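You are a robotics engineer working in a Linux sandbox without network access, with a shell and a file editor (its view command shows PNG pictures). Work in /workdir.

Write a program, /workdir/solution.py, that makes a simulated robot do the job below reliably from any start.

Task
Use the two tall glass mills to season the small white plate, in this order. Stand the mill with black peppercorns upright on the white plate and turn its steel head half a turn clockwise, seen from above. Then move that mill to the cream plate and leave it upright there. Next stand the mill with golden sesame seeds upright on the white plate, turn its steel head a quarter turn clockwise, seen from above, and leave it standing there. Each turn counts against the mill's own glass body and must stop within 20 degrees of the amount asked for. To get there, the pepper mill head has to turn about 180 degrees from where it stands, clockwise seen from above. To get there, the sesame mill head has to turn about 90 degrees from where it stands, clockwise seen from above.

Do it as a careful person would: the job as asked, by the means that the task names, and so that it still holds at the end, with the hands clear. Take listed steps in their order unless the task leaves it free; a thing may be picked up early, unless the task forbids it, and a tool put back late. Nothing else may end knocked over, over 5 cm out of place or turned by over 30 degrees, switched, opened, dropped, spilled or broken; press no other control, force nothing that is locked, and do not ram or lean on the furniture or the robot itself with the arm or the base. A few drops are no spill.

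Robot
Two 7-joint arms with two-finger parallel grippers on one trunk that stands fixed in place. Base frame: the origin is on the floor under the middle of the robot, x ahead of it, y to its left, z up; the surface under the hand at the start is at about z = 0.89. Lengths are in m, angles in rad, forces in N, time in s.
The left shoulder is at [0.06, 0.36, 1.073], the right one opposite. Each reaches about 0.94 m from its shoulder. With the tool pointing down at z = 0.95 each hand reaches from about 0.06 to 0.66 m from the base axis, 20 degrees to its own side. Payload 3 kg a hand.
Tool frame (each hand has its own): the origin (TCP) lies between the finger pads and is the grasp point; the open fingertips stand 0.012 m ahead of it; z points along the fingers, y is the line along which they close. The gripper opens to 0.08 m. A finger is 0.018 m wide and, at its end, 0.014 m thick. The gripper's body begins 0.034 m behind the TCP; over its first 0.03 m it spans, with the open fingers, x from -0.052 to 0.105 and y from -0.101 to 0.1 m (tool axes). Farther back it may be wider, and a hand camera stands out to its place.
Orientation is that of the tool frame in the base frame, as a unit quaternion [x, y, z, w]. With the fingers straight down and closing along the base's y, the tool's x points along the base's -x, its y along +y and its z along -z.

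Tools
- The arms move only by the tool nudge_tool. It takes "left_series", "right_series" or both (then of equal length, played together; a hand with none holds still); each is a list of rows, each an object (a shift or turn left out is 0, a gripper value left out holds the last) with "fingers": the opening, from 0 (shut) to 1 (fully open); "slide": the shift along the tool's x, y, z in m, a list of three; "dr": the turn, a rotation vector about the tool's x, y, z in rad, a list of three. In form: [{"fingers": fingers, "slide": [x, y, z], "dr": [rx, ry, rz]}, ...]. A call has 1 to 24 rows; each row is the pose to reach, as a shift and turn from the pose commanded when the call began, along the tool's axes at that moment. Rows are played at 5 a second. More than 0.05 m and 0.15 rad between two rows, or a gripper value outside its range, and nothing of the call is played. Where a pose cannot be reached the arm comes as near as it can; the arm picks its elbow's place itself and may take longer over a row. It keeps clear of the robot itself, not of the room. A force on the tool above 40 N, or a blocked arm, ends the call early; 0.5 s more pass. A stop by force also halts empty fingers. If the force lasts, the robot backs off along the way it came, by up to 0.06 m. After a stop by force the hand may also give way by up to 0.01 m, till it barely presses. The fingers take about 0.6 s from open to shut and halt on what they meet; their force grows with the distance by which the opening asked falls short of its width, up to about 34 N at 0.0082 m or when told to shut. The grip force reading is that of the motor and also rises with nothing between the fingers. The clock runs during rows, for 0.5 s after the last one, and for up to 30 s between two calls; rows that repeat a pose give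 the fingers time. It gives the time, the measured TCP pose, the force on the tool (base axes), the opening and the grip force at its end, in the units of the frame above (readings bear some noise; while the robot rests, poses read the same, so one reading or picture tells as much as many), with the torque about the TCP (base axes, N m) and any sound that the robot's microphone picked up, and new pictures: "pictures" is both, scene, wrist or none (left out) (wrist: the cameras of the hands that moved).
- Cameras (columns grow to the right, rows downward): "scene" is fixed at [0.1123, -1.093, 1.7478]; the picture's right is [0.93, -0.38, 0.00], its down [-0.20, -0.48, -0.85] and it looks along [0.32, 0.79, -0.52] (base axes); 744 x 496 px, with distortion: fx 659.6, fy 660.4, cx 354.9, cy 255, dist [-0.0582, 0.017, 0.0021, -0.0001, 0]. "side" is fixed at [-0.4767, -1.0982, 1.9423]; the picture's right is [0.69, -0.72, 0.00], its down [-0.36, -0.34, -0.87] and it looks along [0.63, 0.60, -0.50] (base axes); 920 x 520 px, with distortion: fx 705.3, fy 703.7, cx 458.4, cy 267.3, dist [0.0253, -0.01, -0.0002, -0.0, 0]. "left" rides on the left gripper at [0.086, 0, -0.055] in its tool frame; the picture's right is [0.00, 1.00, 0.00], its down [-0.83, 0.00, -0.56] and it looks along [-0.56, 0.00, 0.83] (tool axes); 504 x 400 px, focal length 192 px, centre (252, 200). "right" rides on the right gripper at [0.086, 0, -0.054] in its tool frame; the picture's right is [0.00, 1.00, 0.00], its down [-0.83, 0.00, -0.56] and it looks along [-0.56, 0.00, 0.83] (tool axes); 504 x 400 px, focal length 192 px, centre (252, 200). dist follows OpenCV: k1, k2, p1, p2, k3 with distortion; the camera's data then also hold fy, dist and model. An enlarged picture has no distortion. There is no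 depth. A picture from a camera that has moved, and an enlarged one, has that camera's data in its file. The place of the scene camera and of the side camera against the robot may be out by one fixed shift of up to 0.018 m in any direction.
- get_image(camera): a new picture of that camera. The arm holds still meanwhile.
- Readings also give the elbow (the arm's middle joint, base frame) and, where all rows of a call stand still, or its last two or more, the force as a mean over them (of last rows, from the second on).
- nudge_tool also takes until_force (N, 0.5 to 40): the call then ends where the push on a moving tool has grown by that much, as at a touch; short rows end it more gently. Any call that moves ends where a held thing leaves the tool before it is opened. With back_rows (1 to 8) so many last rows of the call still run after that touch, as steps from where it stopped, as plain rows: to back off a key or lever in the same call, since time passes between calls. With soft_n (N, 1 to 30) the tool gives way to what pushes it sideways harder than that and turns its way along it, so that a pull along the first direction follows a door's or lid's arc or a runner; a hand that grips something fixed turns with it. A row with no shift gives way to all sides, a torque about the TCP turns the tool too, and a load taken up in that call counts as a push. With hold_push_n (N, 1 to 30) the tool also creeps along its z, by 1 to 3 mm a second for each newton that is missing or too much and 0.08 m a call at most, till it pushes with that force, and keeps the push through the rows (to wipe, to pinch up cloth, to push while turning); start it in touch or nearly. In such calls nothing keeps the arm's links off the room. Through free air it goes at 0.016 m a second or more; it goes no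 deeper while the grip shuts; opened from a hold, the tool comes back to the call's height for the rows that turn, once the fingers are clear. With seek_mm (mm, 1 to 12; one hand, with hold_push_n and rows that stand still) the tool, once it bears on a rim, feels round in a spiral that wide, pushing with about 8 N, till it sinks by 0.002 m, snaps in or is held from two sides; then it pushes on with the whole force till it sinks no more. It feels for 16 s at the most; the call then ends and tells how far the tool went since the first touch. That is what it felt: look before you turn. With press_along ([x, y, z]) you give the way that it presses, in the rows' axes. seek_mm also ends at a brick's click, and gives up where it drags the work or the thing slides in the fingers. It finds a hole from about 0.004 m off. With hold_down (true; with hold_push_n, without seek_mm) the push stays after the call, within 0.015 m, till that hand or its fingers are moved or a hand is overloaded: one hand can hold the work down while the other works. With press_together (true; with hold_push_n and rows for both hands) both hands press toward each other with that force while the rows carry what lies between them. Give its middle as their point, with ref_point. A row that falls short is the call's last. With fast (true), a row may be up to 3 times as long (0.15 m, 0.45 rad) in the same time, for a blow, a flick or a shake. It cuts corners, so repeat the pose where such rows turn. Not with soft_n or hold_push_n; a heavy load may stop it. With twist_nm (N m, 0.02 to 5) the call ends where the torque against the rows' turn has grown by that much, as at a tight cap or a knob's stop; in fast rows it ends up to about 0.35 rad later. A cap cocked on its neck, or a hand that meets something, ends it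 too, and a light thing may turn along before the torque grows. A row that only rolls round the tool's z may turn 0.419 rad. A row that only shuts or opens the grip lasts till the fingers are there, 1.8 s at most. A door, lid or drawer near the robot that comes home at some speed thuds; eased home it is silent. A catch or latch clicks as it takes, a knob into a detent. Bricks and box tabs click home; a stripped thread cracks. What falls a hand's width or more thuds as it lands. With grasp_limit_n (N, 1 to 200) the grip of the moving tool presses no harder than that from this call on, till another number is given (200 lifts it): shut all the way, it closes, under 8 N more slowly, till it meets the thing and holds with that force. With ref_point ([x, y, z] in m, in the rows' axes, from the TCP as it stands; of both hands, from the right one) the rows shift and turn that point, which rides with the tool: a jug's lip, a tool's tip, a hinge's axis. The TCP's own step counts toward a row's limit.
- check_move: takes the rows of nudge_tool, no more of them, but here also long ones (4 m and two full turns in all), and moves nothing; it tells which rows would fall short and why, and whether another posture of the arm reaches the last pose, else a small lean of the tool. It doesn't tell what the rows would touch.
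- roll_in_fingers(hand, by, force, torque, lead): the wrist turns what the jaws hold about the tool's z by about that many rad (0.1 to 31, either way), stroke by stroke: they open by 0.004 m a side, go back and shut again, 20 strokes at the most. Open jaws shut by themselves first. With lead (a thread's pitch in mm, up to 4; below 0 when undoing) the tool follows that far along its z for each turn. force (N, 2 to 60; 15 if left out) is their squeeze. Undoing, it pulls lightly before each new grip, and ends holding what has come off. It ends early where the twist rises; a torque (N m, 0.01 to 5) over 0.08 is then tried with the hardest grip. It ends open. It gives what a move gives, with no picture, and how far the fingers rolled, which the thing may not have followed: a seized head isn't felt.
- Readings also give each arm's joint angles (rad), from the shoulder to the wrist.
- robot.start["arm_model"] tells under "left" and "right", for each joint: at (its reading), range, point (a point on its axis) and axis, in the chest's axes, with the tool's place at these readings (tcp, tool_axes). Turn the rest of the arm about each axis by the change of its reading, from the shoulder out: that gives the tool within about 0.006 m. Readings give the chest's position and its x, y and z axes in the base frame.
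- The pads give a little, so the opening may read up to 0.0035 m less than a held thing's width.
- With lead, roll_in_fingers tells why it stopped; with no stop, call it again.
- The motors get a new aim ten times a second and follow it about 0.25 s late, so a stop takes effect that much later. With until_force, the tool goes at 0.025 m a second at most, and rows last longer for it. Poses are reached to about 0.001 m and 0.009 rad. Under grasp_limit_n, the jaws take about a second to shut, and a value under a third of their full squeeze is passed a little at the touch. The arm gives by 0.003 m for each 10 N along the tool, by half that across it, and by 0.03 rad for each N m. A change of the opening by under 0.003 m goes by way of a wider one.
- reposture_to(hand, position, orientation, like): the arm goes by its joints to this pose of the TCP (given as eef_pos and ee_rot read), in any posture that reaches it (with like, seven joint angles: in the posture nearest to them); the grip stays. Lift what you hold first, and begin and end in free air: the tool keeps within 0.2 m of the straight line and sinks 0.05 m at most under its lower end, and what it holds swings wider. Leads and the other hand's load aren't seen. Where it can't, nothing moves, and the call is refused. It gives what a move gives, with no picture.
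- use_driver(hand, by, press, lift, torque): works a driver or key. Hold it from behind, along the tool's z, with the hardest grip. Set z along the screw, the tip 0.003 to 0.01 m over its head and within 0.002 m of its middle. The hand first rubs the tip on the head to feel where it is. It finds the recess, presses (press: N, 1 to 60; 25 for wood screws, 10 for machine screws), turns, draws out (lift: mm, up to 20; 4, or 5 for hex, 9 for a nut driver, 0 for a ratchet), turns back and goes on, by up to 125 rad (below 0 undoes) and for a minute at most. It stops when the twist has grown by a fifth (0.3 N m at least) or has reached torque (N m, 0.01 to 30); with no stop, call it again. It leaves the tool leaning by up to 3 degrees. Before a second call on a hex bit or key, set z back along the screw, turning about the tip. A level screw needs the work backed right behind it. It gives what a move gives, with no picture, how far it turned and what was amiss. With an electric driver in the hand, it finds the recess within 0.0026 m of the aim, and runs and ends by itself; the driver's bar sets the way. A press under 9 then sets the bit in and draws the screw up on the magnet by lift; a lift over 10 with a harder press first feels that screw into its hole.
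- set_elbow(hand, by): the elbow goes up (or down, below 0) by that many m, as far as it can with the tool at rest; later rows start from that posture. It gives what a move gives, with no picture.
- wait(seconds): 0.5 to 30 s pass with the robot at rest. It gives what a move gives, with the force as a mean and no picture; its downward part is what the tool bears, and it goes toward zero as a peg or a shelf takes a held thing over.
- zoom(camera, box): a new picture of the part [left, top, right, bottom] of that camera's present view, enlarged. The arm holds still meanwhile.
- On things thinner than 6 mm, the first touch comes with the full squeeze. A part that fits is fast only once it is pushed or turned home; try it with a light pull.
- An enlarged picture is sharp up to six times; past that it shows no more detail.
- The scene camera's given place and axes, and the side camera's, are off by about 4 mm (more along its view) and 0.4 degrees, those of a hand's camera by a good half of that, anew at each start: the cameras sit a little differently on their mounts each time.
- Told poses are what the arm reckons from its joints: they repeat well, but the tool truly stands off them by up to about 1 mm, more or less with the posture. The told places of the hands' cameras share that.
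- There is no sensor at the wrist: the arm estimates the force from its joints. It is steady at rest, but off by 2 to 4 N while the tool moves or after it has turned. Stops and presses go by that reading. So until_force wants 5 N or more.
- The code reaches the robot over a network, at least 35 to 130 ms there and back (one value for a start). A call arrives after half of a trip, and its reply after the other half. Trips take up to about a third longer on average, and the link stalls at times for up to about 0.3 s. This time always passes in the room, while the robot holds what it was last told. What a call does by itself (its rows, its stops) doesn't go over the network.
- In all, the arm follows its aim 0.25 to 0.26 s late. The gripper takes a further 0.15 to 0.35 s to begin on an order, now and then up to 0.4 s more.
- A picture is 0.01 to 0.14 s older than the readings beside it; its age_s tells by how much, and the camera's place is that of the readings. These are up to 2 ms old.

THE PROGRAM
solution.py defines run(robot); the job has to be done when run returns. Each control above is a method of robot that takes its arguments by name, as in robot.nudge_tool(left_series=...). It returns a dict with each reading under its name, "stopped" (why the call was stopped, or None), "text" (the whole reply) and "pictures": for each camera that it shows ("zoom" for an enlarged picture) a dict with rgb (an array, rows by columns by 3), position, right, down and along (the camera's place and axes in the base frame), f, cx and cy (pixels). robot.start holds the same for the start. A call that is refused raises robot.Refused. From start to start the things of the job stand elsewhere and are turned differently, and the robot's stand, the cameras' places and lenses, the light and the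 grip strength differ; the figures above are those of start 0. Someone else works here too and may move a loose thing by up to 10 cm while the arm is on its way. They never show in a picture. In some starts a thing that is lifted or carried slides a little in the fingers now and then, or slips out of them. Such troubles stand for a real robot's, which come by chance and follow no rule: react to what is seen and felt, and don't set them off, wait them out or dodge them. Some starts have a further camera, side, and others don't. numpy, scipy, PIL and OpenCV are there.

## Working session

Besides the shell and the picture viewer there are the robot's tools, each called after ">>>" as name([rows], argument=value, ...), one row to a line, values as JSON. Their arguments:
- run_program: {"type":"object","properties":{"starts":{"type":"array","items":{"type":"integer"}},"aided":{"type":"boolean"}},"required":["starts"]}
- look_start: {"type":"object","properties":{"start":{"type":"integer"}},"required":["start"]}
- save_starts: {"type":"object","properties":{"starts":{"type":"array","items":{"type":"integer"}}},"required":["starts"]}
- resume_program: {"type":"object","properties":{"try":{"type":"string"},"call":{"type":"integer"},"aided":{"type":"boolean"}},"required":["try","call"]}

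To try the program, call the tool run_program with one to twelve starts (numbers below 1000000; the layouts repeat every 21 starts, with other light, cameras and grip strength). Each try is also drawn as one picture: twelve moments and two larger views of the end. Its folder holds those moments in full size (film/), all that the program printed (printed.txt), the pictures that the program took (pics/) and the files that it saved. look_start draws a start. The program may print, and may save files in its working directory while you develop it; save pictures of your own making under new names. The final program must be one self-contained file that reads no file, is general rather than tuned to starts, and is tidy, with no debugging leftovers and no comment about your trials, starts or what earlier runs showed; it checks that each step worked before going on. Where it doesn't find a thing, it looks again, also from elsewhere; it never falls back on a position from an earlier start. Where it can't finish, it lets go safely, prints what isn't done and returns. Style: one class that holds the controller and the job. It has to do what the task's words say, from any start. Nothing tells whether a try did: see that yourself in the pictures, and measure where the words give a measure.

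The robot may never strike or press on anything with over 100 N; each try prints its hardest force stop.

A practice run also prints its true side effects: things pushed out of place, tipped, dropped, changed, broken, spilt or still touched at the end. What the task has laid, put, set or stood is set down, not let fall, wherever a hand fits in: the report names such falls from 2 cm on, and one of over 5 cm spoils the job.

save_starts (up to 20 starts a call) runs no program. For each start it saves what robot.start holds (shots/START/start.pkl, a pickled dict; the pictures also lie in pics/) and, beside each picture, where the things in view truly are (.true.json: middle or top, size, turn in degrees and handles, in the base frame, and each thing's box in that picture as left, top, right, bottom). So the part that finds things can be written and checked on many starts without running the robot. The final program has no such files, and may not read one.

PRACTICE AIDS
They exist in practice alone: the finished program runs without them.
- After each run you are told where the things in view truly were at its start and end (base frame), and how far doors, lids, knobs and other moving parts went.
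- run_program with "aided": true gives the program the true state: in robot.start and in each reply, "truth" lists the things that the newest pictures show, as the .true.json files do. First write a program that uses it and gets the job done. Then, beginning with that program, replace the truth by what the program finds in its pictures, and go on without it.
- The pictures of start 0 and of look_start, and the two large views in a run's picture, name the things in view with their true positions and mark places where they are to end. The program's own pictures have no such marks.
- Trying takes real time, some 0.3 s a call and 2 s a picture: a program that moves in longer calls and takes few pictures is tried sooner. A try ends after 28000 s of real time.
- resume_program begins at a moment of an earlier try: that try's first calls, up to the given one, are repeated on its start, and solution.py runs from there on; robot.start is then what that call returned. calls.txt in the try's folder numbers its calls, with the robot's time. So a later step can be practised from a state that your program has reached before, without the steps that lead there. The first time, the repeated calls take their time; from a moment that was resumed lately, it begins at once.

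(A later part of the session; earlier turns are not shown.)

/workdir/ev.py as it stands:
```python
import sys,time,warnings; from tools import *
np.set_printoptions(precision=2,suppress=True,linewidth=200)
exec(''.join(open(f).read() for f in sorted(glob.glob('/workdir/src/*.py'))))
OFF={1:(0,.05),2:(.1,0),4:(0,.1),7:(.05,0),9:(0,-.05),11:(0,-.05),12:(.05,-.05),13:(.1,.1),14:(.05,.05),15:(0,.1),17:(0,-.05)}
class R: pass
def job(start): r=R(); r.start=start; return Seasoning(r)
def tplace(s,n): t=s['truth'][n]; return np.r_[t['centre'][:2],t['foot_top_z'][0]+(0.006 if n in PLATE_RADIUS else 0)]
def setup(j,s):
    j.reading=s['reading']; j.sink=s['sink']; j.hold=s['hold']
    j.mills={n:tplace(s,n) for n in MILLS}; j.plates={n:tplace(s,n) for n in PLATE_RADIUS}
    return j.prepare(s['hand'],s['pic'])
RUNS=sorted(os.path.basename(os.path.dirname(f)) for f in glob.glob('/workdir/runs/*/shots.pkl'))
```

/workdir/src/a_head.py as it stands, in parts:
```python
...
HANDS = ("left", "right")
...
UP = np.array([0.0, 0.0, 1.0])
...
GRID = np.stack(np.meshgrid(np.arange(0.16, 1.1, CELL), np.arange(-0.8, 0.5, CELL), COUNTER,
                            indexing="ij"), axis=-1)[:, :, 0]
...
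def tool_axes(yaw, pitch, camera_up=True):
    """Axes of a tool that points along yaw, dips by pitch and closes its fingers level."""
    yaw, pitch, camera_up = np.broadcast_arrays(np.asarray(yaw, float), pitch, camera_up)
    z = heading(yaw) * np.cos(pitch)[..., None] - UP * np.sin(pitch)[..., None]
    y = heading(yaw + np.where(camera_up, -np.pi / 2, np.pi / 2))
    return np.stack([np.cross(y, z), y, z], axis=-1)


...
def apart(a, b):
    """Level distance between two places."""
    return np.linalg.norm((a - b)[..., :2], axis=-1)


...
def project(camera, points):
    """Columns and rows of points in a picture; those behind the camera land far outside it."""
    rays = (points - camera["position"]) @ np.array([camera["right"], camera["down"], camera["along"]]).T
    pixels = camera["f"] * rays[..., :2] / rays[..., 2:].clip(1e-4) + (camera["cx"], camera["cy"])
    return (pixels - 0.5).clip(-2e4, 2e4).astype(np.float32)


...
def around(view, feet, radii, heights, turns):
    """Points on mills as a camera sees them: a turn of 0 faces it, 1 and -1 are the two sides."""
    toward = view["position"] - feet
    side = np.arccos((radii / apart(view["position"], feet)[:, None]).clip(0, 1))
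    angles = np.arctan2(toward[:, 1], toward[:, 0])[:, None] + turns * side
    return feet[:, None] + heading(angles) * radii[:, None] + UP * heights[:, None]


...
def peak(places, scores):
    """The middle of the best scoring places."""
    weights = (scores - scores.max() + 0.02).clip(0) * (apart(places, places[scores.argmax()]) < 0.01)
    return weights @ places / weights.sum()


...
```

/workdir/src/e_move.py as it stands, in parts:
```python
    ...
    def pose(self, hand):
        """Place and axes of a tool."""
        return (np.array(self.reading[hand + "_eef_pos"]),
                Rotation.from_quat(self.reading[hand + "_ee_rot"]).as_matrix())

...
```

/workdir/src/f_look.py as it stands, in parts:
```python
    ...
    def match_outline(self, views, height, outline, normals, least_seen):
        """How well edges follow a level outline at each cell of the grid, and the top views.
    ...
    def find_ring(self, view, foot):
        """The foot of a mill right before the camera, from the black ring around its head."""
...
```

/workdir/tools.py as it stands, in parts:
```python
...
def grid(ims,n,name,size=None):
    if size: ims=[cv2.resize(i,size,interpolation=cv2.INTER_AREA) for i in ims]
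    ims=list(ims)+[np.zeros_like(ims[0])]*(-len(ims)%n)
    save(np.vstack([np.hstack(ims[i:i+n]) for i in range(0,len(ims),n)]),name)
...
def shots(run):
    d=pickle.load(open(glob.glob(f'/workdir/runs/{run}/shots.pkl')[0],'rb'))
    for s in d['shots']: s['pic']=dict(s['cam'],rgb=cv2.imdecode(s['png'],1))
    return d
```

View /workdir/v/g.png

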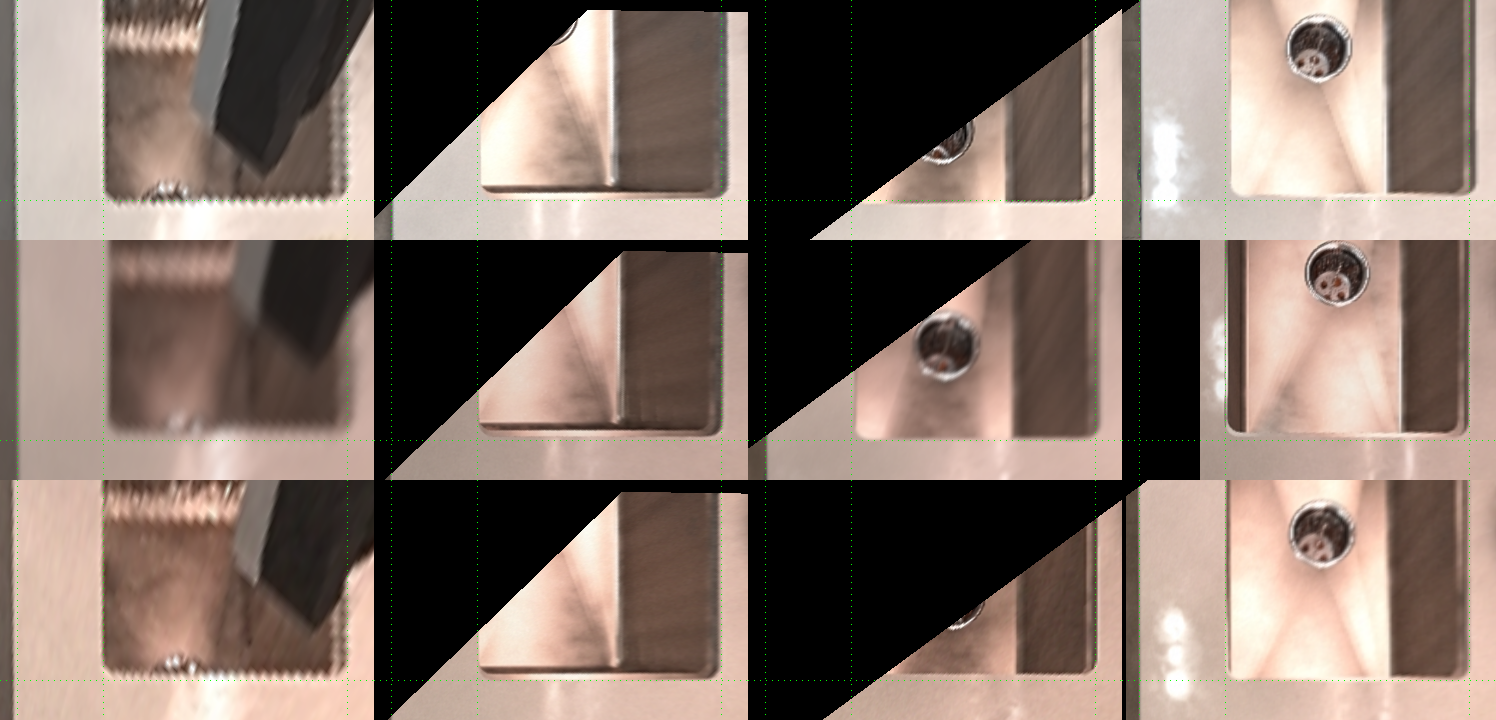

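```bash
cd /workdir && export OMP_NUM_THREADS=1; cat > /tmp/s.py <<'E'
import ev; from ev import *
D=[]
for r in RUNS:
    d=shots(r); j=job(d['start']); V=[setup(j,s) for s in d['shots'] if s['tag']=='far'][:2]; j.mills={}; D.append((j,V+j.first_views))
ev.SINK_DEPTH=.361
for noise in(.015,.05,.1):
  for pal in([1,-2.5,1],[1,-4,0],[.5,-4,-2]):
    for sel in([1],[1,3],[1,2,3]):
        ev.EDGE_NOISE=noise; ev.PALENESS=np.float32(pal); E=[]
        for j,V in D:
            sides = [(-far, 0, 0, 0, 1, 0) for far in np.linspace(0.04, .361 - 0.04, 20)]
            sides += [(x, -far, 0, paler, 0, 0) for far in np.linspace(0.04, 0.2, 10) for x, paler in ((0, 1), (-.361, -1))]+[(-.495,y,0,1,0,0) for y in np.linspace(0,.5,10)]
            fit,_=j.match_outline([V[k] for k in sel],0,*np.hsplit(np.array(sides),2),.65*len(sel)); p=peak(GRID.reshape(-1,3),fit.ravel())
            E.append(np.r_[(p[:2]-j.sink)*1e3,fit.max(),fit[apart(GRID,p)>.03].max()])
        E=np.array(E); print(noise,pal,sel,'x %.1f %.1f'%(E[:,0].mean(),E[:,0].std()),'y',E[:,1].round(),'%.1f'%E[:,1].std(),'%.2f %.2f'%(E[:,2].min(),E[:,3].max()))
E
python - < /tmp/s.py &
python - <<'E' > /tmp/o2
from ev import *
for r in RUNS:
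    d=shots(r); j=job(d['start']); S=d['shots']
    for k,h in enumerate(HANDS):
        s=[s for s in S if s['tag']=='far' and s['hand']==h][0]; m=j.mounts[h]
        ed=np.min([np.hypot(*np.gradient(cv2.GaussianBlur(v['plain'][...,0],(0,0),1))) for v in(setup(j,s),j.first_views[k])],0).clip(0,.1)
        pad=np.array([0,.048,-.003]); u,v=project(m,pad).astype(int)
        c=cv2.matchTemplate(np.ascontiguousarray(ed[v-38:v+38,::-1][:,u-55:u+55]),ed[v-35:v+35,u-30:u+30],cv2.TM_CCOEFF_NORMED)
        sh=c.max(0).argmax()-25; lat=sh/2*((pad-m['position'])@m['along'])/m['f']
        E=[]
        for s in S:
            if s['tag']=='hand' and s['hand']==h:
                vw=setup(j,s); T=j.mills[s['hold']['name']]; p,A=j.pose(h); f=j.find_ring(vw,p-UP*s['hold']['height'])
                E.append(np.r_[(np.full(3,np.nan) if f is None else (f-T)@tool_axes(s['hold']['yaw'],0.))*1e3,j.q,(p-T)[2]*1e3])
        E=np.array(E); print(r[-2:],h,'lat %.1f q %.2f'%(lat*1e3,c.max()),*(('ring',np.nanmean(E[:,:3],0),np.nanstd(E[:,:3],0),'q %.2f'%E[:,3].min(),'miss',E[np.isnan(E[:,0]),4]) if len(E) else ''))
E
wait; cat /tmp/o2
```

```text
0.015 [1, -2.5, 1] [1] x 2.0 2.1 y [-12. -13.  -5. -14. -15. -10. -11. -14. -12.] 2.8 0.86 0.71
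0.015 [1, -2.5, 1] [1, 3] x 0.8 2.5 y [-10. -10.  -5. -12. -13.  -8.   1. -12. -10.] 4.1 0.69 0.55
0.015 [1, -2.5, 1] [1, 2, 3] x 0.8 2.4 y [-11.   0.  -4. -12. -12.  -8.   1.  -9.   0.] 5.0 0.56 0.52
0.015 [1, -4, 0] [1] x 2.0 2.1 y [-12. -13.  -5. -14. -15. -10. -10. -14. -12.] 3.0 0.85 0.72
0.015 [1, -4, 0] [1, 3] x 0.8 2.4 y [-10.  -8.  -4. -12. -13.  -8.   0. -12. -10.] 3.9 0.72 0.56
0.015 [1, -4, 0] [1, 2, 3] x 0.8 2.4 y [-10.   0.  -3. -12. -12.  -8.   0.  -2.   0.] 4.9 0.56 0.53
0.015 [0.5, -4, -2] [1] x 0.6 1.6 y [-12. -13.  -5. -14. -15. -11.   2. -15. -12.] 5.3 0.87 0.71
0.015 [0.5, -4, -2] [1, 3] x 0.7 2.4 y [-10.  -2.  -3. -12. -13.  -8.   0. -12. -10.] 4.6 0.66 0.55
0.015 [0.5, -4, -2] [1, 2, 3] x 0.1 0.8 y [  1.   0.  -3. -12.  -3.  -8.   0.  -2.   0.] 4.0 0.56 0.51
0.05 [1, -2.5, 1] [1] x 1.3 2.3 y [-12. -13. -18. -15. -15. -11. -11. -15. -13.] 2.3 0.80 0.67
0.05 [1, -2.5, 1] [1, 3] x 0.7 2.4 y [-11. -12.  -5. -12. -14.  -8.   0. -12. -10.] 4.1 0.60 0.47
0.05 [1, -2.5, 1] [1, 2, 3] x 0.8 2.4 y [-11.   0.  -4. -12. -13.  -8.   0. -12. -10.] 4.9 0.53 0.44
0.05 [1, -4, 0] [1] x 1.4 2.3 y [-12. -13. -19. -15. -15. -11.   1. -15. -13.] 5.3 0.79 0.68
0.05 [1, -4, 0] [1, 3] x 0.8 2.3 y [-11.  -6.  -5. -12. -14.  -8.   0. -12. -10.] 4.1 0.65 0.48
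0.05 [1, -4, 0] [1, 2, 3] x 0.8 2.4 y [-11.   0.  -4. -12. -13.  -8.   0. -10.   0.] 5.1 0.52 0.45
0.05 [0.5, -4, -2] [1] x 0.5 1.3 y [-12. -13. -18. -15. -15. -11.   1. -15. -13.] 5.2 0.75 0.65
0.05 [0.5, -4, -2] [1, 3] x 1.0 2.2 y [-11.  -2.  -5. -12. -14.  -8.   0. -12. -10.] 4.6 0.57 0.45
0.05 [0.5, -4, -2] [1, 2, 3] x 0.4 0.8 y [-11.   0.  -4. -12. -14.  -8.   0.  -6.   0.] 5.2 0.46 0.42
0.1 [1, -2.5, 1] [1] x 1.3 2.2 y [-12. -13. -18. -15. -15. -11. -12. -15. -13.] 2.1 0.69 0.63
0.1 [1, -2.5, 1] [1, 3] x 0.8 2.3 y [-11. -13. -18. -14. -14.  -9.   0. -12. -13.] 4.6 0.49 0.43
0.1 [1, -2.5, 1] [1, 2, 3] x 0.9 2.3 y [-11. -13.  -4. -14. -14.  -9.   0. -12. -13.] 4.6 0.44 0.39
0.1 [1, -4, 0] [1] x 1.4 2.3 y [-12. -13. -18. -15. -15. -11. -11. -15. -13.] 2.1 0.67 0.64
0.1 [1, -4, 0] [1, 3] x 0.8 2.3 y [-11. -13.  -6. -13. -14.  -8.   0. -12. -12.] 4.3 0.54 0.44
0.1 [1, -4, 0] [1, 2, 3] x 0.9 2.3 y [-11.   0.  -4. -13. -14.  -9.   0. -10. -13.] 5.1 0.45 0.40
0.1 [0.5, -4, -2] [1] x 0.8 1.1 y [-12. -13. -18. -15. -15. -11.   1. -14. -13.] 5.0 0.63 0.61
0.1 [0.5, -4, -2] [1, 3] x 0.8 2.0 y [-11. -13.  -6. -15. -14.  -8.   0. -12. -13.] 4.5 0.48 0.40
0.1 [0.5, -4, -2] [1, 2, 3] x 0.2 2.1 y [-11.   0.  -4. -14. -14.  -9.   0.  -7. -13.] 5.3 0.38 0.36
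t7 left lat 0.0 q 0.76 ring [-0.03 -0.77  1.64] [0.55 0.51 0.54] q 0.63 miss []
t7 right lat 0.7 q 0.75
43 left lat 1.4 q 0.71 ring [-1.19 -0.34 -1.03] [0.34 0.5  0.35] q 0.09 miss [97.6 98.6]
43 right lat -0.9 q 0.74 ring [ 4.08  1.25 -0.71] [0.4  0.53 0.65] q 0.75 miss []
46 left lat 0.0 q 0.75
46 right lat 2.4 q 0.73 ring [ 2.75 -2.4  -2.76] [0.94 0.61 1.25] q 0.06 miss [97.1 97.6 97.9 97.1 98.1 98.4 97.8 97.8 98.  98. ]
47 left lat 2.1 q 0.64 ring [ 3.82 -2.44  1.33] [0.31 0.55 0.29] q 0.22 miss [99.3 98.5 98.1 98.6 98.6]
47 right lat 1.2 q 0.81 ring [ 2.31 -0.11 -2.81] [0.51 0.46 0.47] q 0.72 miss []
50 left lat -0.7 q 0.79 ring [ 1.75 -0.69 -1.79] [0.32 0.48 0.59] q 0.90 miss []
50 right lat 1.4 q 0.81 ring [ 3.22 -1.1  -1.71] [0.35 0.46 0.29] q 0.65 miss []
52 left lat -2.4 q 0.62 ring [ 3.03  2.67 -3.71] [0.68 0.23 0.51] q -0.00 miss [127.8 127.6 128.  128.3 128.8 128.3 128.6 127.9 127.4 128.3  97.8  97.9  97.4  97.6  98.   97.7  97.8  97.9  97.9  98.4  98.5]
52 right lat 0.7 q 0.72
57 left lat -1.2 q 0.71 ring [ 1.13 -0.99 -2.22] [0.44 0.65 0.59] q 0.23 miss [97.7 97.9 98.9 97.4 98.1 98.  98.4]
57 right lat -0.9 q 0.74 ring [ 3.92  0.63 -3.54] [0.69 0.55 0.8 ] q 0.67 miss []
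60 left lat 0.2 q 0.67 ring [nan nan nan] [nan nan nan] q -0.00 miss [127.4 127.3 127.3 127.5 127.2 127.  127.2  67.5  67.6  68.   68.1  68.2  68.1  68.5  68.1  68.4  67.6  67.5]
60 right lat 0.7 q 0.75 ring [ 1.71 -0.33 -2.57] [0.27 0.54 0.43] q 0.01 miss [67.8 67.8 67.9 68. ]
61 left lat 0.7 q 0.68 ring [ 1.17 -1.14 -2.01] [0.49 0.28 0.43] q 0.72 miss []
61 right lat 2.6 q 0.72 ring [ 3.62 -2.79  1.91] [0.41 0.48 0.58] q 0.77 miss []<stdin>:15: RuntimeWarning: Mean of empty slice
numpy/lib/_nanfunctions_impl.py:2015: RuntimeWarning: Degrees of freedom <= 0 for slice.
  var = nanvar(a, axis=axis, dtype=dtype, out=out, ddof=ddof,
```

```bash
cd /workdir && export OMP_NUM_THREADS=1; python - <<'E'
from ev import *
ims=[]
for r,h in(('010_start43',.098),('010_start46',.098),('010_start52',.098),('010_start52',.128),('010_start60',.068),('010_start61',.11)):
    d=shots(r); j=job(d['start']); s=[s for s in d['shots'] if s['tag']=='hand' and abs(s['hold']['height']-h)<.003][1]; v=setup(j,s); im=v['rgb'].copy()
    T=np.linspace(-1,1,21)
    for p in project(v,around(v,j.mills[s['hold']['name']][None],T*0+.029,T*0+.1735,T))[0]: cv2.circle(im,tuple(p.round().astype(int).tolist()),1,(255,0,255),-1)
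    ims.append(im)
grid(ims,3,'g')
E
```

```text
(no output)
```

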